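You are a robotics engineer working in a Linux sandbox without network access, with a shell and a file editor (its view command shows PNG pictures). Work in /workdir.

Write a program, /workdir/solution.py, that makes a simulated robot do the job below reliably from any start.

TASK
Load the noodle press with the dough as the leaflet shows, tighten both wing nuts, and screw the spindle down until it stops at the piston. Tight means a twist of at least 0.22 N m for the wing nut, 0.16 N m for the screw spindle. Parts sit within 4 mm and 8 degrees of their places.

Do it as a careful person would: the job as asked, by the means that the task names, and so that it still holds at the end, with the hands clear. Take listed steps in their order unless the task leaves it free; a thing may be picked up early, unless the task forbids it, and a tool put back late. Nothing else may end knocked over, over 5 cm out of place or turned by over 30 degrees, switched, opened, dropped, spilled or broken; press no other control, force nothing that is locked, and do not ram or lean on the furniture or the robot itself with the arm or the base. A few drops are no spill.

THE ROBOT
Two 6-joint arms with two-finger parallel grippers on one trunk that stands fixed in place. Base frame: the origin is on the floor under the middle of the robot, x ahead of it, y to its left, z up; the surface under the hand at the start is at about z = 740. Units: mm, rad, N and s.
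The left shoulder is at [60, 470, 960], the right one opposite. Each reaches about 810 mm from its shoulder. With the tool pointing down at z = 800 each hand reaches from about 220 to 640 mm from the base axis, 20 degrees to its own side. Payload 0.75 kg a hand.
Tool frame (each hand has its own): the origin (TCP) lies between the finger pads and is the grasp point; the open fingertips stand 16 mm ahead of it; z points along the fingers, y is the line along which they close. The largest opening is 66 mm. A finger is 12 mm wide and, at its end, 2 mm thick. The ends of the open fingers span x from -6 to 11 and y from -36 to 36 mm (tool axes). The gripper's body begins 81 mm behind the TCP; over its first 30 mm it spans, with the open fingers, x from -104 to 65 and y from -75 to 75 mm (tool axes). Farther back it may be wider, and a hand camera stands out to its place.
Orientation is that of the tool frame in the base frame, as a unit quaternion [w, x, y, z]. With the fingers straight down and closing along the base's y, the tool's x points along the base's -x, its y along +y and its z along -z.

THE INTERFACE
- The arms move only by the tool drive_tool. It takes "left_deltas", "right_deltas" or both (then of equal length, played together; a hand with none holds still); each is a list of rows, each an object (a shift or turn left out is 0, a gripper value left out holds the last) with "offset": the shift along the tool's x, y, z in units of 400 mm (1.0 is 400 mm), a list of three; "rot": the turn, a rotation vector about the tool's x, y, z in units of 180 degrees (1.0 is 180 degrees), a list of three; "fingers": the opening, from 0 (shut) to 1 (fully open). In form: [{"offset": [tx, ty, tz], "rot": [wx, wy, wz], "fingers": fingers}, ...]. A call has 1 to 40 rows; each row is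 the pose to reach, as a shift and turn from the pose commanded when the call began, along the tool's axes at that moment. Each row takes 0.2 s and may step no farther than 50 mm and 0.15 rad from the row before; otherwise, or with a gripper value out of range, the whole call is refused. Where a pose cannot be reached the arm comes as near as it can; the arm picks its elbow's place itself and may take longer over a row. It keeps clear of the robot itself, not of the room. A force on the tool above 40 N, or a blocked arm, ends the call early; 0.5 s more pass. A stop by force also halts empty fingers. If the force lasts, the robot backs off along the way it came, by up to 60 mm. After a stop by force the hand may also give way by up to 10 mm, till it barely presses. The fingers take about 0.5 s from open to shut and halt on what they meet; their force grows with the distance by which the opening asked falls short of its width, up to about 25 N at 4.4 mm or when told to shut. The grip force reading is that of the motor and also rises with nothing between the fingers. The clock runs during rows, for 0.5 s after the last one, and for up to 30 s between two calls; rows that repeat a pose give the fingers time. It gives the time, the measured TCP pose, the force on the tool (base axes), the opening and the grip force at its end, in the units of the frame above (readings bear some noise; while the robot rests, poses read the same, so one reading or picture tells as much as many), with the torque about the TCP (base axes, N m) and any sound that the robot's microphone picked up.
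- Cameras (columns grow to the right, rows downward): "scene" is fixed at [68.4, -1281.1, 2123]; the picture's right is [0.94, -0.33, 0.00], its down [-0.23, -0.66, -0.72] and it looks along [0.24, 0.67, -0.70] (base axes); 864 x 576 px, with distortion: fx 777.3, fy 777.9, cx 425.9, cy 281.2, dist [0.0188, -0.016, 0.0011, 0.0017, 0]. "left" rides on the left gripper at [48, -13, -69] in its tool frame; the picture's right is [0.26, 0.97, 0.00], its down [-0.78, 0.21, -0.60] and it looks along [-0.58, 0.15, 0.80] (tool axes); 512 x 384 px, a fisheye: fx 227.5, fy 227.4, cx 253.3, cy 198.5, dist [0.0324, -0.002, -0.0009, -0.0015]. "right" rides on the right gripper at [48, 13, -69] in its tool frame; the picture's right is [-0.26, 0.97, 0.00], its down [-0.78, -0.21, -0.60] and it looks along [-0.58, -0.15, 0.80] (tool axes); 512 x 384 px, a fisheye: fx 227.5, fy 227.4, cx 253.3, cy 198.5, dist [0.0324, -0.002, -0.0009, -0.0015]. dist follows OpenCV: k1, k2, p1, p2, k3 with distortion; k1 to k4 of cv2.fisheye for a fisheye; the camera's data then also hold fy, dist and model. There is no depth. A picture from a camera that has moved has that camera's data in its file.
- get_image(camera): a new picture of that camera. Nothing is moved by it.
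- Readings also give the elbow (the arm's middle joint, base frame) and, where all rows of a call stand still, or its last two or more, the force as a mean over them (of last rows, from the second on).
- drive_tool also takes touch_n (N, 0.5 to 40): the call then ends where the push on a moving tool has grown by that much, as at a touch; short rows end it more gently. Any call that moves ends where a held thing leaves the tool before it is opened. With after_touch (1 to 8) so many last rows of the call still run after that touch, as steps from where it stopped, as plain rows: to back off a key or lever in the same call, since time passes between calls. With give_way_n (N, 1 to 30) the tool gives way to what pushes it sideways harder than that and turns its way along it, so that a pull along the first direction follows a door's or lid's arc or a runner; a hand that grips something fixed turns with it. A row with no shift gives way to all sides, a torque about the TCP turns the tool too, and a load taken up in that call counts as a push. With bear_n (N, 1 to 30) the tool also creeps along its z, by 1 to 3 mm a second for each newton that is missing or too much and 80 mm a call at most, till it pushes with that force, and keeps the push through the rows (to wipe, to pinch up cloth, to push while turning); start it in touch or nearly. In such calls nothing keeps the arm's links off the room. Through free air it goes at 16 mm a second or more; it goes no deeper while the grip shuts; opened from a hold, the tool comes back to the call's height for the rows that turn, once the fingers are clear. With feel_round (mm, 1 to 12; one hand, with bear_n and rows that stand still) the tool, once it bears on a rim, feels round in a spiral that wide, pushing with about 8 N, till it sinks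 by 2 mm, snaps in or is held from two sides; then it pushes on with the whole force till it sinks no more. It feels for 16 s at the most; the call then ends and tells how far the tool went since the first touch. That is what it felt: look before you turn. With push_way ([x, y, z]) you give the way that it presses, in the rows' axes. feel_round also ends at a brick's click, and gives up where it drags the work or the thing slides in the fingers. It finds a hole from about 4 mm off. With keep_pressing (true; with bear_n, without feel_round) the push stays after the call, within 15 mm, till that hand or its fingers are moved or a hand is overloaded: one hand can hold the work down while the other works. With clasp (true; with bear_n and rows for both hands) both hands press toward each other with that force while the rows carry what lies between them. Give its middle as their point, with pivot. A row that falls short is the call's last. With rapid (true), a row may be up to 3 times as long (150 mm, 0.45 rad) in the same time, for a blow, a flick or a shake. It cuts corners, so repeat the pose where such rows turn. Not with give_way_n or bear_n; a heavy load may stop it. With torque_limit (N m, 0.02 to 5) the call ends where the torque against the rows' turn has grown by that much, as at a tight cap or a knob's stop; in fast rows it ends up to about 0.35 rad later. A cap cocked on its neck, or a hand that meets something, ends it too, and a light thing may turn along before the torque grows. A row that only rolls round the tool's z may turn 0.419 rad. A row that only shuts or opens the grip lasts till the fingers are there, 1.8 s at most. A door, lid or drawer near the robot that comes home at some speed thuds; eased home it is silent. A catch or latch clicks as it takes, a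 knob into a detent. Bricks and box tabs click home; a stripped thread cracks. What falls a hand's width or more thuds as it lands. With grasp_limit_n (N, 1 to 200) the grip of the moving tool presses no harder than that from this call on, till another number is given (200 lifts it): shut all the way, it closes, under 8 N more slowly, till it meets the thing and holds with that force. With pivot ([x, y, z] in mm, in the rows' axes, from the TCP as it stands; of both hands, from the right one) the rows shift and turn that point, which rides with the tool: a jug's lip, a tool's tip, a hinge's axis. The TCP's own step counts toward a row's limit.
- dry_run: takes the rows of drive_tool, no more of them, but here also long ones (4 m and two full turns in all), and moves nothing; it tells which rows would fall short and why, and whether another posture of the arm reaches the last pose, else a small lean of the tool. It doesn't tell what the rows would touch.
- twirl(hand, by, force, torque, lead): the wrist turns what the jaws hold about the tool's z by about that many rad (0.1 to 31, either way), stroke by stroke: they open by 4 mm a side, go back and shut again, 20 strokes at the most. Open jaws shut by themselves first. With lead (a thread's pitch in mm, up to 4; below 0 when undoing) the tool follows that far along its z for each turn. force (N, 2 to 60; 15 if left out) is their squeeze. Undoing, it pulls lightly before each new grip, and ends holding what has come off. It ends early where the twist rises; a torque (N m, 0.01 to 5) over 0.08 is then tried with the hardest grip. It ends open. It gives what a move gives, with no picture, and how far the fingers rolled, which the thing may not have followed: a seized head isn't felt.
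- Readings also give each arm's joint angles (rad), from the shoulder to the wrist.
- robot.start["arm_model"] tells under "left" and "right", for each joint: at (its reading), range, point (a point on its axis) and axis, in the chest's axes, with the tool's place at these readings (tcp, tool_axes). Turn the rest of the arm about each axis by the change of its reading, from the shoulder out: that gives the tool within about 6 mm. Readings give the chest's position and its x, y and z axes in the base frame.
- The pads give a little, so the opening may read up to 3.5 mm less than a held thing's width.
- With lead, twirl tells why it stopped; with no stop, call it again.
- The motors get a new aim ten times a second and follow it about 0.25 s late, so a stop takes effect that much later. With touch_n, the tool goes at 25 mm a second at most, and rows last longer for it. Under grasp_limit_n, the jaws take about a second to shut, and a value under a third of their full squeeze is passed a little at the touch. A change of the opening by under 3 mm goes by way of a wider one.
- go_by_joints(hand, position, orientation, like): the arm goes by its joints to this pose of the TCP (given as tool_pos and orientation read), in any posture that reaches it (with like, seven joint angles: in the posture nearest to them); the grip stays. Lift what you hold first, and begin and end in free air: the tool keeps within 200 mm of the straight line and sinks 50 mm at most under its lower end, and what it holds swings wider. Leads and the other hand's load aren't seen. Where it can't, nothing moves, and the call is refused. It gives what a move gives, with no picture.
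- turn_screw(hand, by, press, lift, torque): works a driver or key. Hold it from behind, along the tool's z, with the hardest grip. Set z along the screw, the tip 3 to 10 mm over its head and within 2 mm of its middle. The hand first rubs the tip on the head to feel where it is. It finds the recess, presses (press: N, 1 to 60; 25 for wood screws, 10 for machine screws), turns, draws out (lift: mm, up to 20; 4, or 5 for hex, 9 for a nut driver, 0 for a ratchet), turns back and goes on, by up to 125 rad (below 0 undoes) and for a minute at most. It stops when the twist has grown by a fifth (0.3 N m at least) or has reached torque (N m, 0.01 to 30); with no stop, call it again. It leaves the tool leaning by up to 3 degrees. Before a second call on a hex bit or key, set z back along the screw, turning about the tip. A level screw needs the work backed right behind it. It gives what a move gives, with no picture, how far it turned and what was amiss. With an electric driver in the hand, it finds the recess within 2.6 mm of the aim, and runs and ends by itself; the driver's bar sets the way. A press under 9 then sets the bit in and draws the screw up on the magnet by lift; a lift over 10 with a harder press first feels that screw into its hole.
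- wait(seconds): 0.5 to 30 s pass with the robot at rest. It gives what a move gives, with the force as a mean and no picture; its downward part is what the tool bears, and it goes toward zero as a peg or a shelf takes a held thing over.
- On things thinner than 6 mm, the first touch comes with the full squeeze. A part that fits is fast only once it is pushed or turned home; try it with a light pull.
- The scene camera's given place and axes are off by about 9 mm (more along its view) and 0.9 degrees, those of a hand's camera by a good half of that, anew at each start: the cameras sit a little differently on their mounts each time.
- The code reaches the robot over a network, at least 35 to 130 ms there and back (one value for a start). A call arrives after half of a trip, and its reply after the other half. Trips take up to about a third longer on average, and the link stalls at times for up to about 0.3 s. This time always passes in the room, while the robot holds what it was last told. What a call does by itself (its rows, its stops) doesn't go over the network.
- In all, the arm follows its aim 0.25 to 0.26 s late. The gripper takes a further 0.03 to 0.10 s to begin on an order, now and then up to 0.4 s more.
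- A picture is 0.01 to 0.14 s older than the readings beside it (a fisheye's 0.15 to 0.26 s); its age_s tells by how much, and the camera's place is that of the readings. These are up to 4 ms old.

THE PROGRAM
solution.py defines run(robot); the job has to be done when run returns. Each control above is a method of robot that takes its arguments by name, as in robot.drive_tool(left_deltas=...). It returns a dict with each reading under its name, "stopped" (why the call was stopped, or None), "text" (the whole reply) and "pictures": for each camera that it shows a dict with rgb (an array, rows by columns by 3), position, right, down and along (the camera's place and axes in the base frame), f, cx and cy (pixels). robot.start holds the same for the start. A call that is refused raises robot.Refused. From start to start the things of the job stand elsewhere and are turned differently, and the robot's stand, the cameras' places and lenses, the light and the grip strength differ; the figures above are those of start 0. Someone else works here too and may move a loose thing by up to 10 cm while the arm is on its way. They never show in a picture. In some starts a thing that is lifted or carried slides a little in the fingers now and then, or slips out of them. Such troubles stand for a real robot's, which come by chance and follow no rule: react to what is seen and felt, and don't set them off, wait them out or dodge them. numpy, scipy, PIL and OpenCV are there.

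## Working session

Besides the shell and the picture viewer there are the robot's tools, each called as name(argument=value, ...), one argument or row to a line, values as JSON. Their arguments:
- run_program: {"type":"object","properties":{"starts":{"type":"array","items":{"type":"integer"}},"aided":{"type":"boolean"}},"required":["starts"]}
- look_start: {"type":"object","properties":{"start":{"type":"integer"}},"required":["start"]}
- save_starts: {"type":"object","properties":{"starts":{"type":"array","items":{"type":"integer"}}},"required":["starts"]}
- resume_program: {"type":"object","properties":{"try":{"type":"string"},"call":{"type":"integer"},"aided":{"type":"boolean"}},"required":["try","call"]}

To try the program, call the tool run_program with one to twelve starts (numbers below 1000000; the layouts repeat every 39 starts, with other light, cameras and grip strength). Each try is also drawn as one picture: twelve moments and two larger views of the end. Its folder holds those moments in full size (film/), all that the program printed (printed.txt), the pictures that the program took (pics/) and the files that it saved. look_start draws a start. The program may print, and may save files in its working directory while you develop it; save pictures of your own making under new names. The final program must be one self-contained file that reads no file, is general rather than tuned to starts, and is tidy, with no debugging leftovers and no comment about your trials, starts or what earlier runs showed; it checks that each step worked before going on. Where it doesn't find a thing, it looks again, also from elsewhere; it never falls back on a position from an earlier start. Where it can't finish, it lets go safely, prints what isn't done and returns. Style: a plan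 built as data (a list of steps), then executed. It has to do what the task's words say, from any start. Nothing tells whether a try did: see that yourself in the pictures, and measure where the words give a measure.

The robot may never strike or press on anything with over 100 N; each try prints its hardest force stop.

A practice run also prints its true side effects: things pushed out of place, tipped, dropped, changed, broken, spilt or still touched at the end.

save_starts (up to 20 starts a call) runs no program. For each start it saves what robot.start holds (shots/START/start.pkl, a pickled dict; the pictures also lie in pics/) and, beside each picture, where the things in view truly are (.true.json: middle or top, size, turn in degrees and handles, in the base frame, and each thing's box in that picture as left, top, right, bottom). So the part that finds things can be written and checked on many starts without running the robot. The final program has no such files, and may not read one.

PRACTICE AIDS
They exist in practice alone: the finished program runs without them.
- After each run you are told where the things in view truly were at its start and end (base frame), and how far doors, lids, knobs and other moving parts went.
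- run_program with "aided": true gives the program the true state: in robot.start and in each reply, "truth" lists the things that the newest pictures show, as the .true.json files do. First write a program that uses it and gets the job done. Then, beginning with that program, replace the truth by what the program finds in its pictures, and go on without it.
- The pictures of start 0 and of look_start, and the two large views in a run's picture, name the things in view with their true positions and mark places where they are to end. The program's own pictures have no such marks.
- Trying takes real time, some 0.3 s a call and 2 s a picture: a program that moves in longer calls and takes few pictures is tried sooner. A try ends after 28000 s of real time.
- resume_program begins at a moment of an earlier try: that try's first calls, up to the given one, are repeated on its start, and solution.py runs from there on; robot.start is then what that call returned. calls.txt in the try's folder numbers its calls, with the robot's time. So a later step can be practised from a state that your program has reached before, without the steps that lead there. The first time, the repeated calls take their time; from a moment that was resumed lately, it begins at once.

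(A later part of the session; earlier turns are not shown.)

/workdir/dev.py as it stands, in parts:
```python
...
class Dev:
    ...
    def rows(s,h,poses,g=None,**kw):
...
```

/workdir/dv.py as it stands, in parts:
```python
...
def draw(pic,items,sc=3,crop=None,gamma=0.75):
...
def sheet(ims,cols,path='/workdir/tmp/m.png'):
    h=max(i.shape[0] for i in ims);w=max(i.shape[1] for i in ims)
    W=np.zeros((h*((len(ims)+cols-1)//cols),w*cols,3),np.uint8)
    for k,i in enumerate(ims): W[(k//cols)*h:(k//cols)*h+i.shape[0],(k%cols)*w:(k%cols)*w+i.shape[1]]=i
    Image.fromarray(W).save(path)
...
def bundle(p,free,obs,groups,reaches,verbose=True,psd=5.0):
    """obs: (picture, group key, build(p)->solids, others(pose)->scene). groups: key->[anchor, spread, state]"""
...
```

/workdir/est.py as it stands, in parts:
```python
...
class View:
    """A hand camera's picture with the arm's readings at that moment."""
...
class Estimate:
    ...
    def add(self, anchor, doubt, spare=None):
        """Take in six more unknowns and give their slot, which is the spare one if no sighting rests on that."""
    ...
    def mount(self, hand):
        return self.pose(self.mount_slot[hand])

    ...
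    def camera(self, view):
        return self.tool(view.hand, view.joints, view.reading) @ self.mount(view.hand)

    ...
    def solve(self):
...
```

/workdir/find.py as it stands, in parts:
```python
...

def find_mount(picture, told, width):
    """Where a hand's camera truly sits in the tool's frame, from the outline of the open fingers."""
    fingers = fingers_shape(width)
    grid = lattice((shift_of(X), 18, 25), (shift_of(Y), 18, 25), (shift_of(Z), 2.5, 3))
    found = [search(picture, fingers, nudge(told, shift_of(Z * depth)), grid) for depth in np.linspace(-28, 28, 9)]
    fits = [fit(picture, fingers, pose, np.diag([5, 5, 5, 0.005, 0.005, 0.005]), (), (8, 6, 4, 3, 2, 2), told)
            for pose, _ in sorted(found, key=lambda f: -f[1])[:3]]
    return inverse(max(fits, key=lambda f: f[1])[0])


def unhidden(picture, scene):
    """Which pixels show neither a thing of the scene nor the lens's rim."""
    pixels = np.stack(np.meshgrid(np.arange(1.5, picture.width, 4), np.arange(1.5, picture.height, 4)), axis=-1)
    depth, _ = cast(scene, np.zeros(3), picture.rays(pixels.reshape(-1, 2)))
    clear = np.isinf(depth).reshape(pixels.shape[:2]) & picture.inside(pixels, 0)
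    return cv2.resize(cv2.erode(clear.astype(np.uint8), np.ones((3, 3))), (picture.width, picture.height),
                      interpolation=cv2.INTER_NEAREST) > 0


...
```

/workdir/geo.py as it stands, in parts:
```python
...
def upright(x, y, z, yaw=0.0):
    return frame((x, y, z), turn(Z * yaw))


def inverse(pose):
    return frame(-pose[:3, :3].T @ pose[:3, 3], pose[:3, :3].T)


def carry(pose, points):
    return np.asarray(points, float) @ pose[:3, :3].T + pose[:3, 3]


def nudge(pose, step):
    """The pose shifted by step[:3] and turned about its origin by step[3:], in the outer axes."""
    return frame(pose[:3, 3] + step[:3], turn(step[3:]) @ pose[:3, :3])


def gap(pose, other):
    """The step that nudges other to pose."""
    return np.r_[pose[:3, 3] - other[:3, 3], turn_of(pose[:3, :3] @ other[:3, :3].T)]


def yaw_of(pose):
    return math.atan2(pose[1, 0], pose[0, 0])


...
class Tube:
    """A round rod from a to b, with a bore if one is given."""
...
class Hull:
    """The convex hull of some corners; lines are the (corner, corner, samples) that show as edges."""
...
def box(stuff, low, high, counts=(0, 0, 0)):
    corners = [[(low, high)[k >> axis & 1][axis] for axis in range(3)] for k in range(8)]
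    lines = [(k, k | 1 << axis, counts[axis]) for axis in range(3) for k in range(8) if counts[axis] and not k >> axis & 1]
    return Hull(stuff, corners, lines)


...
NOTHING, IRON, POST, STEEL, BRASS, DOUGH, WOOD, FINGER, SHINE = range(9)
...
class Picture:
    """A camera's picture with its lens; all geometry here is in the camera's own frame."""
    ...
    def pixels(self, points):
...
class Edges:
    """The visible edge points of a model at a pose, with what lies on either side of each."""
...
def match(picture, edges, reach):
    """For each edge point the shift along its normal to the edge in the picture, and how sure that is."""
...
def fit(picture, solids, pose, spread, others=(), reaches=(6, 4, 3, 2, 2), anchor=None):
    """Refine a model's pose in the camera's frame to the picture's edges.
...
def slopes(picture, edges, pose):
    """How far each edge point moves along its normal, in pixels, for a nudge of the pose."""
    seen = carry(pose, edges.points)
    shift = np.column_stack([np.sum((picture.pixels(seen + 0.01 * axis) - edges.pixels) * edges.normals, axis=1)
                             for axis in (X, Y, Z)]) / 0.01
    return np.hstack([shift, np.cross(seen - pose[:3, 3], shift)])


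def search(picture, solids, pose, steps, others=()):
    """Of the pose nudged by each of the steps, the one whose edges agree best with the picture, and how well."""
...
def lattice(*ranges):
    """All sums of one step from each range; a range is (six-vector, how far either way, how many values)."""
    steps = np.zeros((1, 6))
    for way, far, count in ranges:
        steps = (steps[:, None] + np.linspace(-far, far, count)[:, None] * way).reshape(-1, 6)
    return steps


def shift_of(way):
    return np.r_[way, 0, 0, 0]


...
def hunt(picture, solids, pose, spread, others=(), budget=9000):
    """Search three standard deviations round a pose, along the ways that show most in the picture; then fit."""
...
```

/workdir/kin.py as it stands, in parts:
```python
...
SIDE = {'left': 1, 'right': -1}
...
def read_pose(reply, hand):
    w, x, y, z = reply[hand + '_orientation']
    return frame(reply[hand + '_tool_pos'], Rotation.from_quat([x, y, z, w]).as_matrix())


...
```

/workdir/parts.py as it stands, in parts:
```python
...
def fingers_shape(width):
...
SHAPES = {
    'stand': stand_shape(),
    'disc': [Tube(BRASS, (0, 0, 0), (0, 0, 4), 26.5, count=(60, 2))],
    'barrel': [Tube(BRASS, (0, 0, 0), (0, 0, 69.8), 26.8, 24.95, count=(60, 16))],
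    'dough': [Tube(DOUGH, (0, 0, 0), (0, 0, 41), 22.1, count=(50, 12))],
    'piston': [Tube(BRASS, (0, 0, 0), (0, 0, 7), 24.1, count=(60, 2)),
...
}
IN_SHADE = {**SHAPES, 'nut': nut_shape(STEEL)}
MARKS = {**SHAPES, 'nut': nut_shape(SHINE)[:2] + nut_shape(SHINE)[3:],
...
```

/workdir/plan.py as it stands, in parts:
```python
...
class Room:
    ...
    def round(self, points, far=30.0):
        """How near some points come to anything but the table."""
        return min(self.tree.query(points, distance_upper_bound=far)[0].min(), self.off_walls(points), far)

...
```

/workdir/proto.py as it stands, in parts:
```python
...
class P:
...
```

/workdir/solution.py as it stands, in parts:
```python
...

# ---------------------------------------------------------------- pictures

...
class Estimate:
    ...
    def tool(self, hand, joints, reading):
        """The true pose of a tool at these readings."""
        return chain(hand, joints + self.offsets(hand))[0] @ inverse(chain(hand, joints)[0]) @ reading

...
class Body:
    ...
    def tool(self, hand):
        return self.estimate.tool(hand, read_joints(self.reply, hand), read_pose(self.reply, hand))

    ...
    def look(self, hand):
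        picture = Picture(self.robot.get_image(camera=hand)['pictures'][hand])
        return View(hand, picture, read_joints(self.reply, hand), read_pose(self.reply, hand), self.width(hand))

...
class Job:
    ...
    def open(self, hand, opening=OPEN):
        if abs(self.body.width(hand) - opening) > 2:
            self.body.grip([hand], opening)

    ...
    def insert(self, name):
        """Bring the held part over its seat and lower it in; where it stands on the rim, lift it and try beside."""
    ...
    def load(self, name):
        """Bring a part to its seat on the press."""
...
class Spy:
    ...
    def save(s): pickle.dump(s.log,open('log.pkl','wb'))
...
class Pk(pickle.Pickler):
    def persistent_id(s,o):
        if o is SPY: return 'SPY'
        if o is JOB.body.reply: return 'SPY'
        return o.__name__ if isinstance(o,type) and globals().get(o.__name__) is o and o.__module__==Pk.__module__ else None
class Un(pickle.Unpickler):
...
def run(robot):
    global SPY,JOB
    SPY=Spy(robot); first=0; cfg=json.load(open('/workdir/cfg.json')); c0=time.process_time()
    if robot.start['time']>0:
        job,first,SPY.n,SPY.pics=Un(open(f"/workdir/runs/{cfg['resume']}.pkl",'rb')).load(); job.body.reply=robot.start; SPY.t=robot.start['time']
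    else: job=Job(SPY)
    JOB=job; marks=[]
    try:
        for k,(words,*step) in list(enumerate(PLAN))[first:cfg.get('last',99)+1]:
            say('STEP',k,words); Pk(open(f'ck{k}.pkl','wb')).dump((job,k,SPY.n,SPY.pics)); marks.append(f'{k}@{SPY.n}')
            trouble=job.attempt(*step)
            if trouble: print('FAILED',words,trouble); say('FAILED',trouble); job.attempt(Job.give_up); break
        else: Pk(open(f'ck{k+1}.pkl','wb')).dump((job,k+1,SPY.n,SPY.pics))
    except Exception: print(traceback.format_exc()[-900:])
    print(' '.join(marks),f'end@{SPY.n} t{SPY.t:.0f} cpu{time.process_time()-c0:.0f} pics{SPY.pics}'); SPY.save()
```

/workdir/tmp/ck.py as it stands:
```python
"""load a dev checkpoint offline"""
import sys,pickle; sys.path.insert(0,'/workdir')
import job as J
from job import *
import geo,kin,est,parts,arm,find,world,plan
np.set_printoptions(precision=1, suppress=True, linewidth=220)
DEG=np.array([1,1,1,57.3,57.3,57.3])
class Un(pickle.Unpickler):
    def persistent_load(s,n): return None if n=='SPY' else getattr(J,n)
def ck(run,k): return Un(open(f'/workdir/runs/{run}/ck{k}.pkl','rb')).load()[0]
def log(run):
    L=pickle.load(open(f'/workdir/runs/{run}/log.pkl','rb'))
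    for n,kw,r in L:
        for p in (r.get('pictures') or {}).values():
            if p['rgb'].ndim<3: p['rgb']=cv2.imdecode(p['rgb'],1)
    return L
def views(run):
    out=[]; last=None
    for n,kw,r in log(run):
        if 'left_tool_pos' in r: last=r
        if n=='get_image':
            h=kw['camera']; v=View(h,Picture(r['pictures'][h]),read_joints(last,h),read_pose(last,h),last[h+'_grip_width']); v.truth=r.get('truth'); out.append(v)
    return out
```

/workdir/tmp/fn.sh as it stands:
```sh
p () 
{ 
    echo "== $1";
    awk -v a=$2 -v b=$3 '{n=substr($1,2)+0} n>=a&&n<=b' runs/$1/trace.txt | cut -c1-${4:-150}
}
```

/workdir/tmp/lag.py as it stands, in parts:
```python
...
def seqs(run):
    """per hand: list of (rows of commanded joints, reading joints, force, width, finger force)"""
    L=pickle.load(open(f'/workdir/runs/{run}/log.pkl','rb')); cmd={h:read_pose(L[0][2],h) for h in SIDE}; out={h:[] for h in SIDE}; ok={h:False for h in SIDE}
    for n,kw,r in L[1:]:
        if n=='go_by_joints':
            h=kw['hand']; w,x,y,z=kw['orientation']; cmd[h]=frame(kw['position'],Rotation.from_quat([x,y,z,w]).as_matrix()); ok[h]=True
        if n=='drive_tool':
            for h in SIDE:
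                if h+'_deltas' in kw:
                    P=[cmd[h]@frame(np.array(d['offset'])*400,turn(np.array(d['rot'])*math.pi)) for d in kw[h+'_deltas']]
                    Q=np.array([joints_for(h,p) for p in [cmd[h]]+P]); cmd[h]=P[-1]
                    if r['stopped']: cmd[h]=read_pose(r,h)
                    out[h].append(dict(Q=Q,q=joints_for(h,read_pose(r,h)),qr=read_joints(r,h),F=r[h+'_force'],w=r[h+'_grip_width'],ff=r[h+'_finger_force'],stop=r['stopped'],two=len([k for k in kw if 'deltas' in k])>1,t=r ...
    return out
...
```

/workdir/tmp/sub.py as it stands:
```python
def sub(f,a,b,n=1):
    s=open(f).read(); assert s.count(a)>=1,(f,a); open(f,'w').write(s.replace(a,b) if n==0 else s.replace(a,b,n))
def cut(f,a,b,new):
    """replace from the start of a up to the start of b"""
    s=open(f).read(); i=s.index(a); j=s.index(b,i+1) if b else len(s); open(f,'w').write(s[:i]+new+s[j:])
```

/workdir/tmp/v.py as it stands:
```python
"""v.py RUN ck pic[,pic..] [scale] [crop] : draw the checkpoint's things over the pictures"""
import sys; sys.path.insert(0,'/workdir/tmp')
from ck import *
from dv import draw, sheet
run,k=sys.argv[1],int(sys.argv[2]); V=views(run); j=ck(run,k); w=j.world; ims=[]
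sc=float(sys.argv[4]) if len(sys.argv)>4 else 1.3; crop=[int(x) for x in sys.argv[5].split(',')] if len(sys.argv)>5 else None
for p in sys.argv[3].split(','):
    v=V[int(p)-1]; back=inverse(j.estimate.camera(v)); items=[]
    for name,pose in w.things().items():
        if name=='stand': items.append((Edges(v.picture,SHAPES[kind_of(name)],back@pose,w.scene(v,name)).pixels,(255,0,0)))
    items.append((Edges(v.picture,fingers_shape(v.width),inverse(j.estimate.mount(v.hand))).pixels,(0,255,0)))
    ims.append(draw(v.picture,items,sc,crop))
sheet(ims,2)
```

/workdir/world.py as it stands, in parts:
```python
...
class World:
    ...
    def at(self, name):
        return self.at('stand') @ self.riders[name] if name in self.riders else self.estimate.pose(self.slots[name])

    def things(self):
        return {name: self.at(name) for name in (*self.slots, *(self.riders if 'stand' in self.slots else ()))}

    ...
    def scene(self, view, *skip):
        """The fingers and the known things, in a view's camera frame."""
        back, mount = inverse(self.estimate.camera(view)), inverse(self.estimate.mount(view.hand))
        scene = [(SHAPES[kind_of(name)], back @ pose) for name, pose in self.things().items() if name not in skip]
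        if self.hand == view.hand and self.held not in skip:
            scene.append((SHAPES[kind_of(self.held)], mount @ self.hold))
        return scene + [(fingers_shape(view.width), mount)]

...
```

```bash
cd /workdir && cat > tmp/replay.py <<'E'
"""replay a dev run offline with its own solution.py; hook(ns) may patch the namespace"""
import sys,pickle,glob,json,os,numpy as np,cv2
from PIL import Image
def replay(run,hook,last=99):
    L=pickle.load(open(f'/workdir/runs/{run}/log.pkl','rb')); pics=sorted(glob.glob(f'/workdir/runs/{run}/pics/*.png'))
    pics=[p for p in pics if not os.path.basename(p).startswith('000_')]
    class Diverged(BaseException): pass
    class Fake:
        class Refused(Exception): pass
        def __init__(s):
            s.k=0; s.p=0; s.start=L[0][2]
            for c,p in s.start['pictures'].items():
                f=f'/workdir/runs/{run}/pics/000_{c}.png'
                p['rgb']=np.array(Image.open(f).convert('RGB')) if os.path.exists(f) else cv2.imdecode(p['rgb'],1)
        def __getattr__(s,name):
            def call(**kw):
                s.k+=1
                if s.k>=len(L) or L[s.k][0]!=name: raise Diverged(s.k)
                r=dict(L[s.k][2],text='')
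                if name=='get_image':
                    r['pictures']={c:{**p,'rgb':np.array(Image.open(pics[s.p]).convert('RGB'))} for c,p in r['pictures'].items()}; s.p+=1
                return r
            return call
    os.makedirs('/tmp/replay',exist_ok=True); os.chdir('/tmp/replay')
    src=open(f'/workdir/runs/{run}/solution.py').read().replace("Pk(open(f'ck{k}.pkl','wb')).dump((job,k,SPY.n,SPY.pics)); ","").replace("else: Pk(open(f'ck{k+1}.pkl','wb')).dump((job,k+1,SPY.n,SPY.pics))","").replace("; SPY.save()","").replace("cfg.get('last',99)",str(last))
    ns={'__name__':'sol'}; exec(src,ns); hook(ns)
    try: ns['run'](Fake())
    except Diverged as e: print('diverged at',e)
    return ns
E
ls runs/034_start64/pics | head -8; cat > tmp/s5.py <<'E'
import sys; sys.path.insert(0,'/workdir/tmp')
from replay import *
OUT=[]
def hook(ns):
    W=ns['World']; f=W.sight_held
    def g(s,v):
        r=f(s,v); T=s.estimate.tool(v.hand,v.joints,v.reading); P=T@s.hold
        c=[t for t in ns['SPY'].truth if ns['NAMES'].get(t['name'])==ns['kind_of'](s.held)]
        if c:
            t=min(c,key=lambda t:np.linalg.norm(np.array(t['centre'][:2])-P[:2,3]))
            if t['tilt']<3: OUT.append(f"{s.held}{v.hand[0]}{ns['stretch'](v.hand,T):.0f}:{P[2,3]-t['foot_top_z'][0]:.1f}")
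        return r
    W.sight_held=g
replay(sys.argv[1],hook,11); print(sys.argv[1],*OUT)
E
(python3 tmp/s5.py 034_start64; python3 tmp/s5.py 034_start42) > /tmp/o1 2>&1 & (python3 tmp/s5.py 034_start65; python3 tmp/s5.py 034_start68) > /tmp/o2 2>&1; wait; cat /tmp/o1 /tmp/o2 | grep -v trouble
```

```text
000_left.json
000_left.png
000_right.json
000_right.png
000_scene.json
000_scene.png
008_left.json
008_left.png
0@0 1@29 2@49 3@67 4@84 5@106 6@126 7@145 8@194 9@271 10@290 11@379 end@416 t758 cpu72 pics92
034_start64 discl531:1.0 discl582:1.3 barrell593:0.7 barrell595:0.0 barrell593:-0.0 barrell590:-0.1 doughl473:1.1 doughl586:2.1 doughl581:1.7 doughl579:2.2 pistonr463:0.8 pistonr562:-0.1 pistonr557:0.4 pistonr554:0.1 barr562:1.1 barr546:0.2 barr540:0.9 barr534:0.9 nut 1r293:0.4 nut 1r573:3.0 nut 1r574:3.5 nut 1r573:3.9 nut 1r574:4.8 nut 1r573:1.8 nut 1r568:1.7 nut 2r428:-0.1 nut 2r511:0.9 nut 2r504:0.5 nut 2r498:1.0 spindlel435:-0.9 spindlel583:-0.2 spindlel583:-0.5 spindlel578:-2.1 spindlel577:-2.1
0@0 1@29 2@47 3@66 4@83 5@102 6@135 7@154 8@176 9@256 10@275 11@363 end@383 t758 cpu72 pics88
034_start42 discl530:1.9 discl505:-0.9 discl504:0.3 barrell436:0.6 barrell588:0.5 barrell583:0.1 barrell580:-0.1 doughl517:0.5 doughl597:0.7 doughl601:0.8 doughl595:0.8 pistonl572:-1.1 pistonl558:1.2 pistonl555:2.3 pistonl549:2.3 barr503:0.3 barr344:2.1 barr352:0.4 barr554:1.4 barr545:-0.1 barr541:0.5 nut 1r385:0.4 nut 1r571:1.1 nut 1r561:1.9 nut 1r554:1.0 nut 2r381:-0.0 nut 2r517:1.1 nut 2r509:1.6 nut 2r504:1.2 spindlel414:0.7 spindlel583:-2.1 spindlel583:-2.0 spindlel576:-3.1
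0@0 1@29 2@47 3@65 4@101 5@127 6@171 7@197 8@227 9@326 10@345 11@434 end@454 t849 cpu73 pics97
034_start65 discl472:1.2 discl557:-0.5 discl553:0.4 barrell451:-0.2 barrell563:-0.6 barrell560:-0.6 doughl579:1.2 doughl533:0.9 pistonl584:-0.7 pistonl512:0.8 pistonl508:0.7 pistonl504:1.4 barr582:0.7 barr549:1.2 barr552:-1.3 nut 1r449:1.6 nut 1r566:0.6 nut 1r560:0.3 nut 1r560:0.4 nut 1r553:0.4 nut 2r501:2.0 nut 2r496:1.8 spindlel574:-0.4 spindlel571:-1.2 spindlel575:0.3 spindlel568:-0.3
0@0 1@29 2@49 3@68 4@85 5@104 6@136 7@158 8@175 9@252 10@271 11@376 end@398 t743 cpu67 pics90
034_start68 discl545:1.0 discl570:-0.2 discl567:0.3 barrell515:0.5 barrell558:0.3 barrell556:0.5 barrell555:-0.1 doughl499:0.2 doughl599:2.5 doughl596:1.9 doughl592:1.3 pistonr533:0.3 pistonr577:0.0 pistonr576:0.6 pistonr573:0.1 nut 2r579:0.6 nut 2r346:1.3 barr597:1.6 barr481:-0.7 barr473:-0.9 barr468:-0.8 nut 1r440:0.2 nut 1r584:-1.1 nut 1r578:-0.7 nut 1r572:-1.0 nut 2r355:1.9 nut 2r516:1.2 nut 2r512:1.2 nut 2r505:1.3 spindlel407:0.8 spindlel572:1.4 spindlel573:-0.7 spindlel562:1.5 spindlel555:0.6
```

```bash
cd /workdir && cat > tmp/s6.py <<'E'
"""s6.py RUN last pics crop scale: replay and draw the held thing's fit"""
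import sys; sys.path.insert(0,'/workdir/tmp'); sys.path.insert(0,'/workdir')
from replay import *
from dv import draw, sheet
IM=[]; want=[int(p) for p in sys.argv[3].split(',')]; crop=[int(x) for x in sys.argv[4].split(',')]; KEEP={}
def hook(ns):
    W=ns['World']; f=W.sight_held
    def g(s,v):
        before=s.first_hold; r=f(s,v); p=ns['SPY'].pics
        if p in want:
            m=ns['inverse'](s.estimate.mount(v.hand)); k=ns['kind_of'](s.held)
            IM.append(draw(v.picture,[(ns['Edges'](v.picture,ns['IN_SHADE'][k],m@s.hold,s.scene(v,s.held)).pixels,(255,0,0))],float(sys.argv[5]),crop))
            print(p,s.hold[:3,3])
        return r
    W.sight_held=g
replay(sys.argv[1],hook,int(sys.argv[2])); sheet(IM,3)
E
python3 tmp/s6.py 034_start64 7 54,55,56,59,60,61 170,100,330,260 2.7 | tail -8
```

```text
54 [ 5.3  0.3 17.9]
55 [ 6.7  0.5 21.7]
56 [ 6.7  0.4 21.7]
59 [ 7.   0.6 22.2]
60 [ 5.3  0.8 31. ]
61 [ 5.3  0.9 31.3]
0@0 1@29 2@49 3@67 4@84 5@106 6@126 7@145 end@194 t342 cpu51 pics62
```

View /workdir/tmp/m.png

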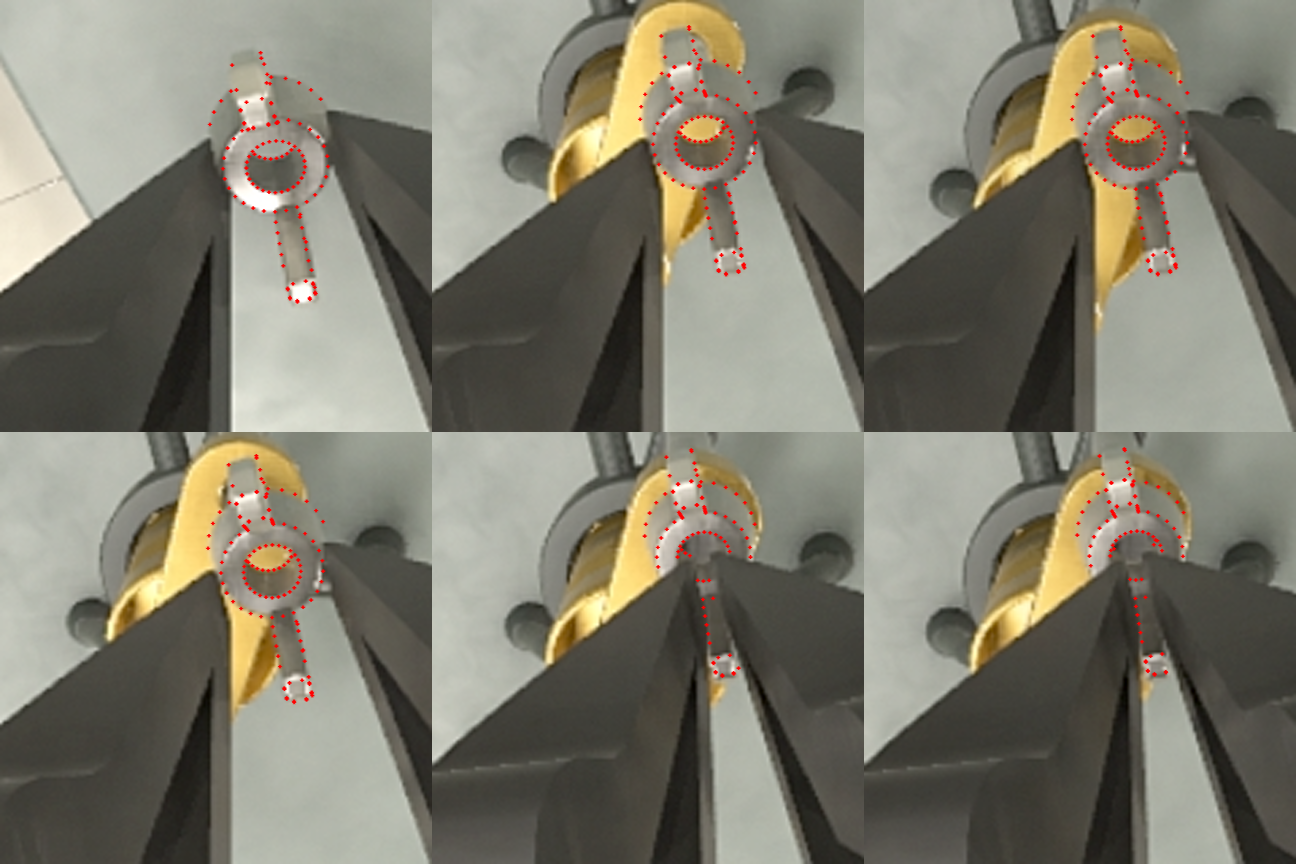

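```bash
cd /workdir && python3 - <<'E'
import json
seen=set()
for c in ('scene','left','right'):
    for t in json.load(open(f'shots/0/pics/000_{c}.true.json'))['things']:
        if t['name'] not in seen: seen.add(t['name']); print(t['name'],t.get('size'),t['foot_top_z'],t['centre'])
E
. tmp/fn.sh; p 034_start65 127 138; python3 tmp/v.py 034_start65 5 46,47 1.25
```

```text
noodle disc [53.0, 53.0, 4.0] [780.0, 784.0] [627.0, 275.0, 782.0]
press barrel [54.0, 54.0, 70.0] [740.0, 810.0] [388.0, 220.0, 775.0]
rice dough roll [44.0, 44.0, 45.0] [740.0, 785.0] [346.0, 27.0, 762.0]
piston [48.0, 48.0, 45.0] [740.0, 785.0] [423.0, -141.0, 762.0]
bridge bar [142.0, 26.0, 20.0] [740.0, 760.0] [435.0, -387.0, 750.0]
wing nut [38.0, 18.0, 24.0] [740.0, 764.0] [460.0, -259.0, 752.0]
screw spindle [100.0, 19.0, 91.0] [740.0, 831.0] [603.0, 220.0, 786.0]
press stand [198.0, 175.0, 208.0] [740.0, 948.0] [544.0, 20.0, 844.0]
steel saucer [104.0, 101.0, 10.0] [740.0, 750.0] [420.0, 340.0, 745.0]
parts block [120.0, 70.0, 40.0] [740.0, 780.0] [615.0, 247.0, 760.0]
== 034_start65
#127 t231   sight stand p45 0.75 [473.7 118.9] 0.3 d [ 0.2 -0.1] 
#127 t231   rider piston p45 0.59 0.62 0.52  d [ 0.5 -0.3  0.6 -0.2  0.1 -0. ] [  0.3  -0.6 132.6] tilt 0.2 TRUE [471.0, 120.0] z132.0 yaw-41.0 tilt0
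#127 t231 STEP 5 slide the press within reach for screwing
#127 t231  spot [(array([473.7, 118.9]), 0), (array([373.7, -81.1]), 0)] ['nut 2']
#127 t231  plan nut 2 right merit 11.6 lean 0 side 0 yaw 0
#131 t248   sight nut 2 p46 0.76 [462.2 -72.4] -108.3 d [-2.8  1.4] TRUE [461.0, -72.0] z0.0 yaw71.0 tilt0
#132 t251   alight hop30 [-1.6 -0.3  4.1 -0.3 -0.2  0.1] F [-5.5, -6.2, 9.4]
#133 t253   alight hop10 [-1.6  1.7  4.2  0.  -0.2  0. ] F [-6.4, -7.6, 10.8]
#134 t255   alight hop10 [-1.7  2.   4.2 -0.   0.   0.3] F [-9.7, -10.6, 13.4]
#135 t257   alight hop10 [-1.3  2.5  4.   0.1 -0.   0.3] F [-2.6, -2.6, 15.3]
#136 t259   alight hop10 [-1.3  2.5  4.   0.2 -0.3  0.1] F [-6.9, -7.4, 15.9]
#137 t260   alight hop10 [-1.   1.5  4.   0.1 -0.   0.3] F [-7.9, -6.5, 17.6]
#138 t260   sight nut 2 p47 0.68 [462.1 -72.4] -108.6 d [-0.1 -0. ] TRUE [461.0, -72.0] z0.0 yaw71.0 tilt0
```

View /workdir/tmp/m.png

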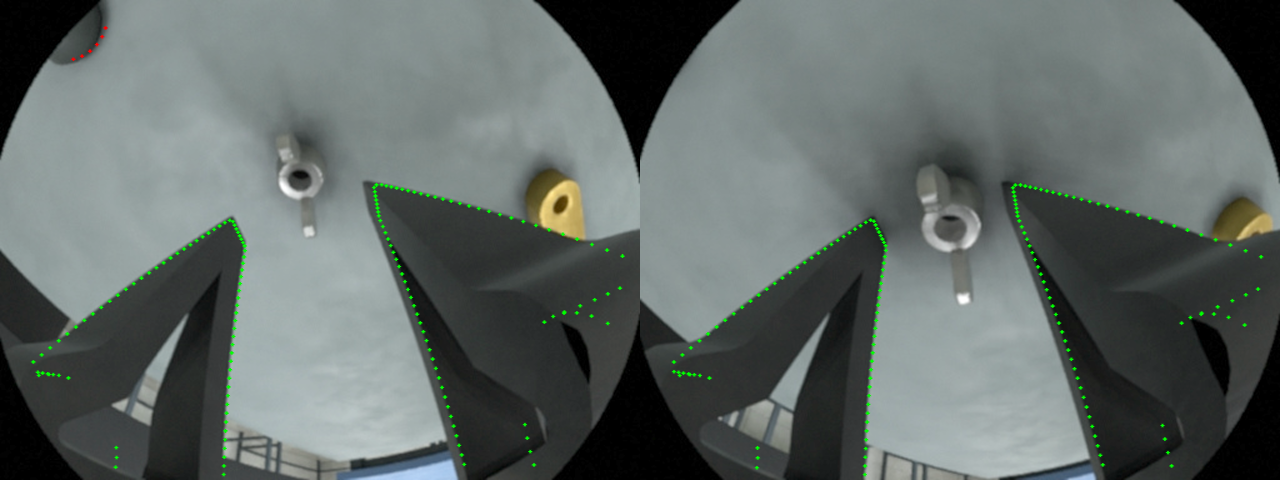

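```bash
cd /workdir && cat > tmp/s7.py <<'E'
import sys; sys.path.insert(0,'tmp')
from ck import *
from dv import draw, sheet
import glob
def refit(vs,m):
    """joint fit of the fingers' pose in the camera over several views"""
    pose=inverse(m)
    for reach in (8,6,4,3,2,2):
        H=np.diag(1/np.array([8,8,8,.01,.01,.01])**2); rows=[]
        for v in vs:
            e=Edges(v.picture,fingers_shape(v.width),pose); sh,su=match(v.picture,e,reach); rows.append((slopes(v.picture,e,pose),sh,su))
        J,sh,su=(np.concatenate(x) for x in zip(*rows)); x=np.zeros(6)
        for wd in (reach,reach/2,max(reach/3,.7)):
            w=su/(1+((sh-J@x)/wd)**2)**2/len(vs)**.5; x=np.linalg.solve(J.T*w@J+H,J.T*w@sh)
        pose=nudge(pose,x)
    return inverse(pose),np.mean(su*(abs(sh-J@x)<1))
if __name__=='__main__':
  for run in sorted(glob.glob('runs/034_*')):
    run=run[5:]; V=views(run); j=ck(run,1); j0=ck(run,0)
    for h in SIDE:
        vs=[v for v in V if v.hand==h]; m0=j0.estimate.mount(h)
        a,sa=refit(vs[:6],m0); b,sb=refit(vs[::max(1,len(vs)//20)],m0)
        print(run[4:],h[0],'start',m0[:3,3],'survey-refit',gap(a,m0)*DEG,'%.2f'%sa,'all',gap(b,m0)*DEG,'%.2f'%sb,'est',gap(j.estimate.mount(h),m0)[:3])
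E
python3 tmp/s7.py
```

```text
start42 l start [ 47.04 -11.88 -62.42] survey-refit [-0.16 -0.56  0.17 -0.29  0.07 -0.22] 0.72 all [-0.11 -0.12 -0.18 -0.03  0.15 -0.05] 0.54 est [-0.13 -0.12  0.36]
start42 r start [ 41.79   8.33 -59.02] survey-refit [ 0.37 -0.19  0.33  0.07 -0.34 -0.2 ] 0.81 all [ 0.13 -0.47 -0.13 -0.02 -0.05 -0.36] 0.65 est [-0.4  -0.06  0.13]
start48 l start [ 50.6  -11.15 -75.09] survey-refit [-0.27 -0.61 -0.05 -0.2   0.19 -0.28] 0.70 all [-0.11 -0.24  0.13 -0.02  0.04 -0.18] 0.59 est [-0.17 -0.13 -0.03]
start48 r start [ 49.3   15.43 -74.49] survey-refit [ 0.08 -0.26 -0.13 -0.07  0.   -0.14] 0.68 all [ 0.08 -0.61 -0.21 -0.22  0.01 -0.26] 0.61 est [-0.14  0.06 -0.67]
start51 l start [ 46.11 -15.11 -68.48] survey-refit [-0.12 -0.85  0.39 -0.45 -0.11 -0.29] 0.70 all [ 0.1  -0.45  0.18 -0.19 -0.22 -0.17] 0.54 est [-0.28 -0.18  0.31]
start51 r start [ 42.57   9.48 -63.84] survey-refit [ 0.06  1.71  0.53  0.91 -0.22  0.57] 0.74 all [-0.01  0.39  0.05  0.2  -0.01  0.14] 0.61 est [-0.08  0.1   0.01]
start52 l start [ 51.14 -20.22 -72.34] survey-refit [-0.03 -0.16  0.12 -0.1  -0.02 -0.05] 0.71 all [-0.    0.13  0.12  0.05 -0.06  0.04] 0.57 est [-0.14 -0.25 -0.05]
start52 r start [ 46.1   11.67 -71.19] survey-refit [ 0.04  0.7   0.31  0.4  -0.17  0.22] 0.67 all [ 0.11  0.09 -0.28  0.12 -0.06 -0.05] 0.58 est [-0.55  0.38 -0.58]
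start64 l start [ 43.11  -8.64 -60.86] survey-refit [-0.52 -0.61 -0.05 -0.33  0.48 -0.22] 0.78 all [-0.23 -0.62  0.21 -0.3   0.15 -0.27] 0.64 est [-0.21 -0.01 -0.18]
start64 r start [ 48.43   3.47 -73.32] survey-refit [ 0.61  0.31  0.94  0.18 -0.71  0.09] 0.72 all [ 0.5  -0.37  1.13 -0.14 -0.71 -0.15] 0.61 est [-0.43  0.36 -0.  ]
start65 l start [ 47.1  -12.24 -68.08] survey-refit [-0.15 -0.17 -0.01 -0.1   0.13 -0.04] 0.70 all [ 0.08  0.09 -0.32  0.07  0.07  0.05] 0.59 est [-0.12  0.15  0.38]
start65 r start [ 40.98  12.12 -51.16] survey-refit [ 0.07 -1.12  0.   -0.68  0.07 -0.44] 0.77 all [ 0.18  0.95 -1.08 -0.1   0.03  0.05] 0.38 est [-0.04  0.55 -0.54]
start66 l start [ 49.62 -10.19 -70.95] survey-refit [-0.03  0.4  -0.12  0.17  0.09  0.17] 0.72 all [-0.1   0.27 -0.03  0.11  0.1   0.11] 0.69 est [-0.19  0.03  0.39]
start66 r start [ 53.09  17.66 -69.18] survey-refit [ 0.08  0.12  0.07  0.08 -0.11  0.03] 0.68 all [ 0.09  0.11  0.08  0.07 -0.12  0.03] 0.69 est [-0.29  0.22  0.56]
start68 l start [ 45.39  -0.69 -57.33] survey-refit [-0.25 -1.25  0.11 -0.63  0.18 -0.48] 0.81 all [-0.14 -1.05 -0.04 -0.52  0.12 -0.41] 0.65 est [ 0.   -0.02 -0.04]
start68 r start [ 47.78  16.98 -61.55] survey-refit [-0.48 -0.05 -0.43  0.02  0.56 -0.06] 0.68 all [-0.39 -0.86 -0.92 -0.36  0.67 -0.46] 0.62 est [-0.24  0.12 -0.02]
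```

```bash
cd /workdir && cat > tmp/s8.py <<'E'
import sys; sys.path.insert(0,'tmp')
from ck import *
from dv import draw, sheet
def each(v,m):
    """shift of each finger along y, in mm"""
    F=fingers_shape(v.width); out=[]
    for k in (0,1):
        f=F[3*k:3*k+3]; P=inverse(m); sp=np.r_[P[:3,1]*2,0,0,0][:,None]
        q,s,_=hunt(v.picture,f,P,sp,[(F[3-3*k:6-3*k],P)]); out.append(f"{(m@q)[1,3]:.1f}({s:.1f})")
    return out
for run,h in (('034_start65','right'),('034_start68','right'),('034_start42','right'),('034_start65','left')):
    V=views(run); m=ck(run,0).estimate.mount(h); seen={}
    for k,v in enumerate(V):
        if v.hand==h and seen.setdefault(round(v.width/4),0)<1: seen[round(v.width/4)]+=1; print(f'p{k+1} w{v.width}',*each(v,m),end='; ')
    print(run,h,'\n')
V=views('034_start65'); m=ck('034_start65',0).estimate.mount('right')
sheet([draw(V[k].picture,[(Edges(V[k].picture,fingers_shape(V[k].width),inverse(m)).pixels,(0,255,0))],1.3,(0,100,512,384),.6) for k in (7,45,47,70)],2)
E
python3 tmp/s8.py
```

```text
p7 w66.0 0.0(0.8) -3.7(0.4); p46 w39.9 -1.1(0.7) -1.0(0.5); p48 w17.2 -2.0(0.4) -2.4(0.4); p50 w34.2 -1.3(0.5) -1.4(0.4); p55 w46.5 -0.7(0.7) -0.9(0.6); p56 w45.5 -0.9(0.7) -0.7(0.6); p57 w25.8 -1.5(0.4) -2.0(0.2); p70 w52.2 -0.6(0.8) -0.5(0.6); 034_start65 right 

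p7 w65.9 -0.0(0.7) 0.0(0.7); p33 w42.0 0.0(0.7) 0.1(0.6); p35 w17.0 -0.1(0.6) 0.6(0.5); p39 w28.3 0.0(0.6) 0.1(0.4); p44 w34.3 0.1(0.6) 0.0(0.6); p49 w45.7 0.0(0.7) 0.0(0.6); p51 w24.5 -0.0(0.5) 0.4(0.5); p63 w52.1 -0.0(0.7) 0.1(0.6); 034_start68 right 

p7 w66.1 0.0(0.7) -0.0(0.8); p40 w46.1 0.1(0.6) 0.1(0.7); p42 w24.4 0.1(0.5) 0.0(0.6); p44 w38.3 0.1(0.6) 0.1(0.7); p48 w37.5 -0.1(0.5) 0.1(0.5); p49 w45.6 -0.0(0.7) 0.1(0.7); p58 w17.1 -0.1(0.6) 0.2(0.6); p63 w52.3 -0.0(0.7) 0.1(0.6); 034_start42 right 

p1 w65.7 -0.0(0.6) 0.1(0.7); p15 w51.6 0.1(0.5) -0.0(0.6); p28 w39.5 -2.4(0.6) 2.4(0.6); p32 w61.4 0.1(0.7) 0.0(0.6); p34 w43.4 0.2(0.6) -0.1(0.5); p41 w17.1 -0.0(0.5) 0.0(0.5); p45 w27.8 -0.1(0.4) 0.1(0.6); p53 w37.7 0.1(0.5) 0.0(0.5); p97 w33.9 0.1(0.6) -0.1(0.5); 034_start65 left 
```

View /workdir/tmp/m.png

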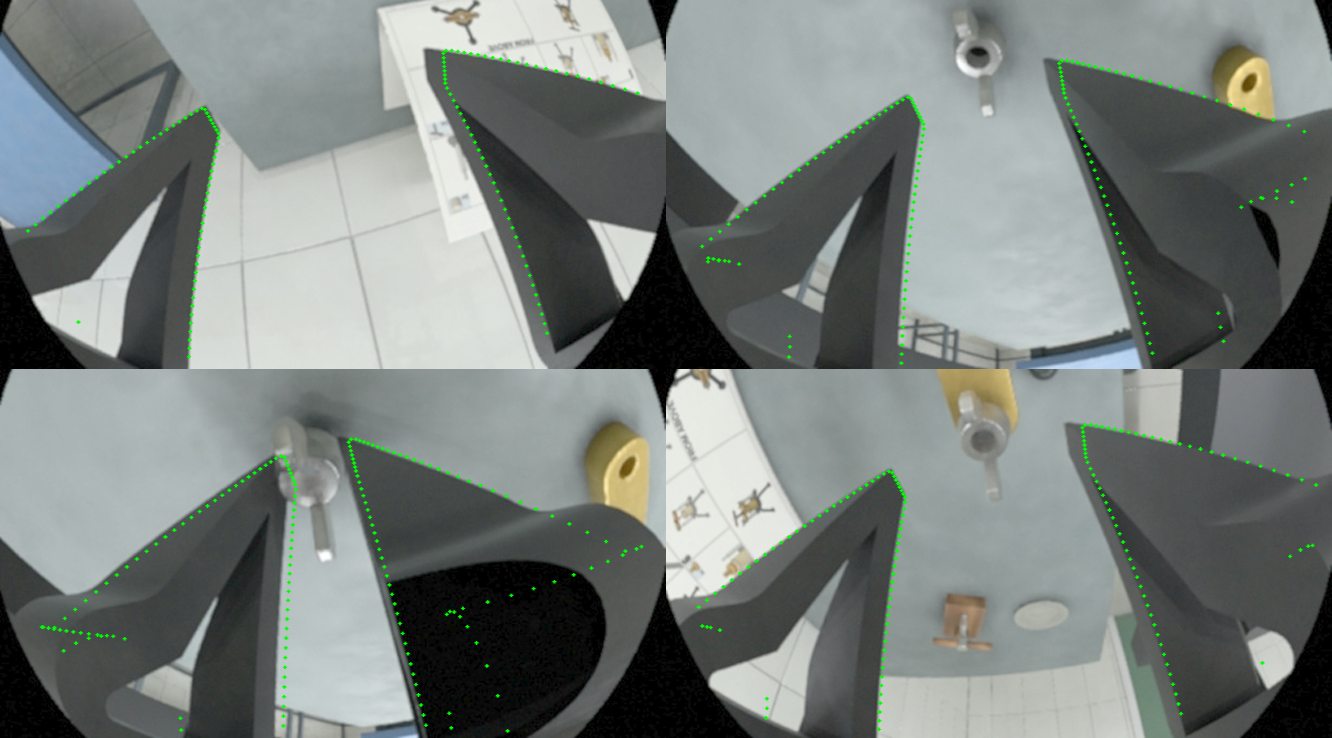

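```bash
cd /workdir && cat > tmp/cache.py <<'E'
"""cache.py RUN: every find_on call of a run, for offline tuning"""
import sys; sys.path.insert(0,'/workdir/tmp')
from replay import *
OUT=[]
def hook(ns):
    W=ns['World']; f=W.find_on
    def g(s,v,name,carrier,pose,*a):
        r=f(s,v,name,carrier,pose,*a); cam=s.estimate.camera(v); P=cam@carrier@pose
        c=[t for t in ns['SPY'].truth or [] if ns['NAMES'].get(t['name'])==ns['kind_of'](name)]
        t=min(c,key=lambda t:np.linalg.norm(np.array(t['centre'][:2])-P[:2,3])) if c else None
        back=ns['inverse'](cam); m=ns['inverse'](s.estimate.mount(v.hand))
        scene=[(ns['kind_of'](n),back@p) for n,p in s.things().items() if n!=name]+([(ns['kind_of'](s.held),m@s.hold)] if s.hand==v.hand and s.held!=name else [])
        OUT.append(dict(p=ns['SPY'].pics,name=name,held=name==s.held,carrier=carrier,pose=pose,got=r[0],cam=cam,truth=t,scene=scene,m=m,width=v.width,hand=v.hand,stand=s.at('stand') if 'stand' in s.slots else None,all=ns['SPY'].truth))
        return r
    W.find_on=g
replay(sys.argv[1],hook,12); pickle.dump(OUT,open(f'/workdir/runs/{sys.argv[1]}/finds.pkl','wb'))
E
(for s in 42 48 51 52; do python3 tmp/cache.py 034_start$s; done) > /tmp/o1 2>&1 &
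(for s in 64 65 66 68; do python3 tmp/cache.py 034_start$s; done) > /tmp/o2 2>&1 &
cat > tmp/e.py <<'E'
import sys; sys.path.insert(0,'tmp')
from sub import *
s=open('find.py').read()
a=s.index("def find_mount"); b=s.index("def unhidden")
s=s[:a]+'''def find_mount(views, told):
    """Where a hand's camera truly sits in the tool's frame, from the fingers at several openings; and how well that fits."""
    grid, doubt = lattice((shift_of(X), 18, 25), (shift_of(Y), 18, 25), (shift_of(Z), 2.5, 3)), np.repeat([5, 0.005], 3)
    prior = np.diag(doubt ** -2)

    def refine(pose):
        for reach in (8, 6, 4, 3, 2, 2):
            fits = [fit(view.picture, fingers_shape(view.width), pose, np.diag(doubt), (), (reach,), told) for view in views]
            pull = sum((information + prior) @ gap(seen, told) for seen, _, information in fits)
            pose = nudge(told, np.linalg.solve(prior + sum(information for _, _, information in fits), pull))
        return inverse(pose), np.mean([fit(view.picture, fingers_shape(view.width), pose, np.diag(doubt / 100), (), (2,))[1]
                                       for view in views])

    guesses = []
    for view in views:
        found = [search(view.picture, fingers_shape(view.width), nudge(told, shift_of(Z * depth)), grid)
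                 for depth in np.linspace(-28, 28, 9)]
        guesses += [pose for pose, _ in sorted(found, key=lambda entry: -entry[1])[:3]]
    return max(map(refine, guesses), key=lambda entry: entry[1])


'''+s[b:]
open('find.py','w').write(s)
E
python3 tmp/e.py; wait; cat /tmp/o1 /tmp/o2 | grep -v trouble | cut -c1-100
```

```text
0@0 1@29 2@47 3@66 4@83 5@102 6@135 7@154 8@176 9@256 10@275 11@363 12@383 end@475 t961 cpu71 pics94
0@0 1@29 2@51 3@72 4@89 5@110 6@129 7@148 8@165 9@257 10@276 11@366 12@387 end@476 t915 cpu66 pics91
0@0 1@29 2@49 3@68 4@88 5@107 6@139 7@158 8@179 9@258 10@280 11@374 12@393 end@487 t925 cpu81 pics96
0@0 1@29 2@49 3@68 4@88 5@107 6@139 7@158 8@179 9@258 10@277 11@369 12@392 end@486 t929 cpu73 pics95
0@0 1@29 2@49 3@67 4@84 5@106 6@126 7@145 8@194 9@271 10@290 11@379 12@416 end@509 t940 cpu73 pics98
0@0 1@29 2@47 3@65 4@101 5@127 6@171 7@197 8@227 9@326 10@345 11@434 12@454 end@546 t1044 cpu76 pics
FAILED lay the disc in the ring the disc is not to be seen
0@0 1@29 end@192 t334 cpu38 pics72
FAILED screw the spindle down to the piston the fingers have missed the spindle
0@0 1@29 2@49 3@68 4@85 5@104 6@136 7@158 8@175 9@252 10@271 11@376 12@398 end@458 t861 cpu74 pics95
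```

```bash
cd /workdir && cat > tmp/s9.py <<'E'
import sys,glob,time; sys.path.insert(0,'tmp')
from ck import *
for run in sorted(glob.glob('runs/034_*')):
    run=run[5:]; V=views(run); j0=ck(run,0); st=log(run)[0][2]
    for h in SIDE:
        pic=Picture(st['pictures'][h]); told=inverse(pic.told)@read_pose(st,h); v0=View(h,pic,None,None,st[h+'_grip_width']); m0=j0.estimate.mount(h); o=[]
        for lo,hi in ((27,35),(39,47)):
            c=[v for v in V if v.hand==h and lo<v.width<hi]
            if c: t=time.time(); m,s=find_mount([v0,c[0]],told); o.append(f"w{c[0].width:.0f} {gap(m,m0)*DEG} {s:.2f}")
        print(run[9:],h[0],*o,'%.1fs'%(time.time()-t))
E
python3 tmp/s9.py
```

```text
42 l w28 [-0.1 -0.  -0.2 -0.   0.1  0. ] 0.60 w43 [-0.2  0.1 -0.1  0.1  0.1  0. ] 0.60 2.1s
42 r w34 [ 0.  -0.1 -0.1 -0.  -0.  -0.1] 0.66 w46 [ 0.2 -0.1  0.3  0.  -0.2 -0.1] 0.74 1.8s
48 l w28 [-0.2  0.   0.1 -0.   0.1  0. ] 0.64 w43 [-0.  -0.1  0.2  0.  -0.  -0.1] 0.62 2.1s
48 r w34 [ 0.  -0.1 -0.1 -0.1  0.  -0. ] 0.59 w46 [-0.1 -0.1  0.1 -0.   0.   0. ] 0.66 2.0s
51 l w28 [-0.1 -0.2 -0.  -0.1  0.  -0.1] 0.60 w43 [-0.1 -0.5  0.2 -0.1 -0.1 -0.2] 0.60 2.0s
51 r w34 [-0.   0.   0.1  0.   0.  -0. ] 0.66 w46 [-0.   0.1  0.1  0.  -0.   0. ] 0.74 1.8s
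52 l w28 [ 0.1  0.3 -0.   0.1 -0.   0.1] 0.65 w43 [-0.1  0.   0.2 -0.  -0.  -0. ] 0.58 2.0s
52 r w34 [ 0.   0.1  0.1  0.1 -0.   0.1] 0.66 w40 [-0.1  0.1 -0.6  0.1  0.2 -0. ] 0.68 2.0s
64 l w34 [-0.1  0.   0.6  0.1 -0.1 -0. ] 0.71 w43 [-0.1 -0.1  0.2 -0.1  0.  -0.1] 0.67 1.7s
64 r w28 [-0.  -0.3  0.3 -0.1 -0.  -0.1] 0.65 w42 [ 0.  -0.2  0.4 -0.1 -0.1 -0.1] 0.67 1.7s
65 l w28 [-0.   0.2 -0.1  0.1  0.   0.1] 0.63 w40 [-0.2 -0.1 -0.1 -0.1 -0.1 -0. ] 0.39 1.9s
65 r w34 [ 1.7  3.4 -6.9 -0.3  0.1  0.5] 0.61 w40 [ 1.7  3.4 -6.9 -0.3  0.1  0.6] 0.67 1.8s
66 l 2.0s
66 r 2.0s
68 l w34 [-0.  -0.5 -0.  -0.2  0.  -0.2] 0.73 w43 [-0.1 -0.5  0.  -0.2  0.1 -0.2] 0.68 2.0s
68 r w28 [-0.1 -0.  -0.8  0.   0.3 -0.1] 0.64 w42 [-0.1 -0.1 -0.1 -0.   0.1 -0. ] 0.67 2.0s
```

```bash
cd /workdir && cat > tmp/fi.py <<'E'
import sys,glob,os; sys.path.insert(0,'/workdir/tmp')
from ck import *
from PIL import Image
def finds(pattern='034_*',skip=('034_start65',)):
    for d in sorted(glob.glob('/workdir/runs/'+pattern)):
        run=os.path.basename(d)
        if run in skip or not os.path.exists(d+'/finds.pkl'): continue
        L=[r['pictures'][kw['camera']] for n,kw,r in pickle.load(open(d+'/log.pkl','rb')) if n=='get_image']
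        pics=[p for p in sorted(glob.glob(d+'/pics/*.png')) if not os.path.basename(p).startswith('000_')]
        for f in pickle.load(open(d+'/finds.pkl','rb')):
            f['run']=run[9:]; f['pic']=(lambda k=f['p']-1,L=L,pics=pics: Picture({**L[k],'rgb':np.array(Image.open(pics[k]).convert('RGB'))}))
            f['others']=lambda f=f: [(SHAPES[k],p) for k,p in f['scene']]+[(fingers_shape(f['width']),f['m'])]
            yield f
E
cat > tmp/n1.py <<'E'
import sys; sys.path.insert(0,'/workdir/tmp')
from fi import *
from dv import bundle,draw,sheet
def build(p):
    top=STEEL; H=p['H']
    solids = [Tube(top, (0, 0, H-.2), (0, 0, H), p['r'], p['b'], rims=(1,), count=(28, 0)),
              Tube(STEEL, (0, 0, 1), (0, 0, H-.2), p['r'], p['b'], rims=(), count=(8, 0)),
              Tube(STEEL, (0, 0, p['z0']), (0, 0, 1+p['z0']), p['R'], p['b'], rims=(0,), count=(28, 0))]
    T=p['T']; outline = ((8, 0), (p['x1'], p['z1']), (p['x2'], T-.3), (p['x3'], T-.3), (p['x3']-.9, T-2), (7.6, H+1.3))
    lines = [(face + k, face + k + 1, count) for face in (0, 6) for k, count in enumerate((4, 2, 0, 0, 5))]
    for k in (-1, 1):
        solids += [Hull(STEEL, [(k * x, y, z) for y in (-p['w'], p['w']) for x, z in outline], lines),
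                   box(top, (k * p['x3'], -p['w'], T-.3), (k * p['x2'], p['w'], T), (2, 2, 0))]
    return solids
obs=[];groups={}
for f in finds():
    if f['name'][:3]!='nut' or f['got'] is None or not f['truth'] or f['truth']['tilt']>1: continue
    P=f['cam']@f['carrier']@f['got']
    if not f['held'] and f['p']%2: continue
    A=upright(P[0,3],P[1,3],f['truth']['foot_top_z'][0],yaw_of(P)); back=inverse(f['cam']); R=back[:3,:3]
    if not f['held']: A[:2,3]=carry(f['stand'],(0,58 if f['name']=='nut 1' else -58,0))[:2]
    k=len(groups); groups[k]=[back@A,block_diag(R,R)*([.6,.6,.6,.01,.01,.05] if f['held'] else [.4,.4,.5,.005,.005,.05]),np.zeros(6)]
    obs.append((f['pic'](),k,build,(lambda T,o=f['others'](): o)))
print(len(obs))
p=dict(H=11.,r=7.7,b=4.3,z0=0.,R=10.,T=23.,x1=19.7,z1=15.2,x2=15.8,x3=12.3,w=1.85)
p=bundle(p,[k for k in p if k!='z0'],obs,groups,(4,3,3,2,2,2),psd=2)
print(np.mean([g[2] for g in groups.values()],axis=0))
ims=[]
for pic,k,b,o in obs[::len(obs)//7][:8]:
    a,sp,st=groups[k]; T=nudge(a,sp@st); e=Edges(pic,build(p),T,o(T)); c=e.pixels.mean(0)
    ims.append(draw(pic,[(e.pixels,(255,0,0))],3,(c[0]-52,c[1]-62,c[0]+52,c[1]+62)))
sheet(ims,4)
E
python3 tmp/n1.py
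```

```text
98
share 0.669 med 0.439
dict(H=11.65, r=7.82, b=4.35, z0=0.00, R=9.93, T=23.77, x1=20.15, z1=16.27, x2=16.16, x3=12.25, w=1.81)
{}
[-0.23 -0.08  0.19 -0.   -0.05  0.02]
```

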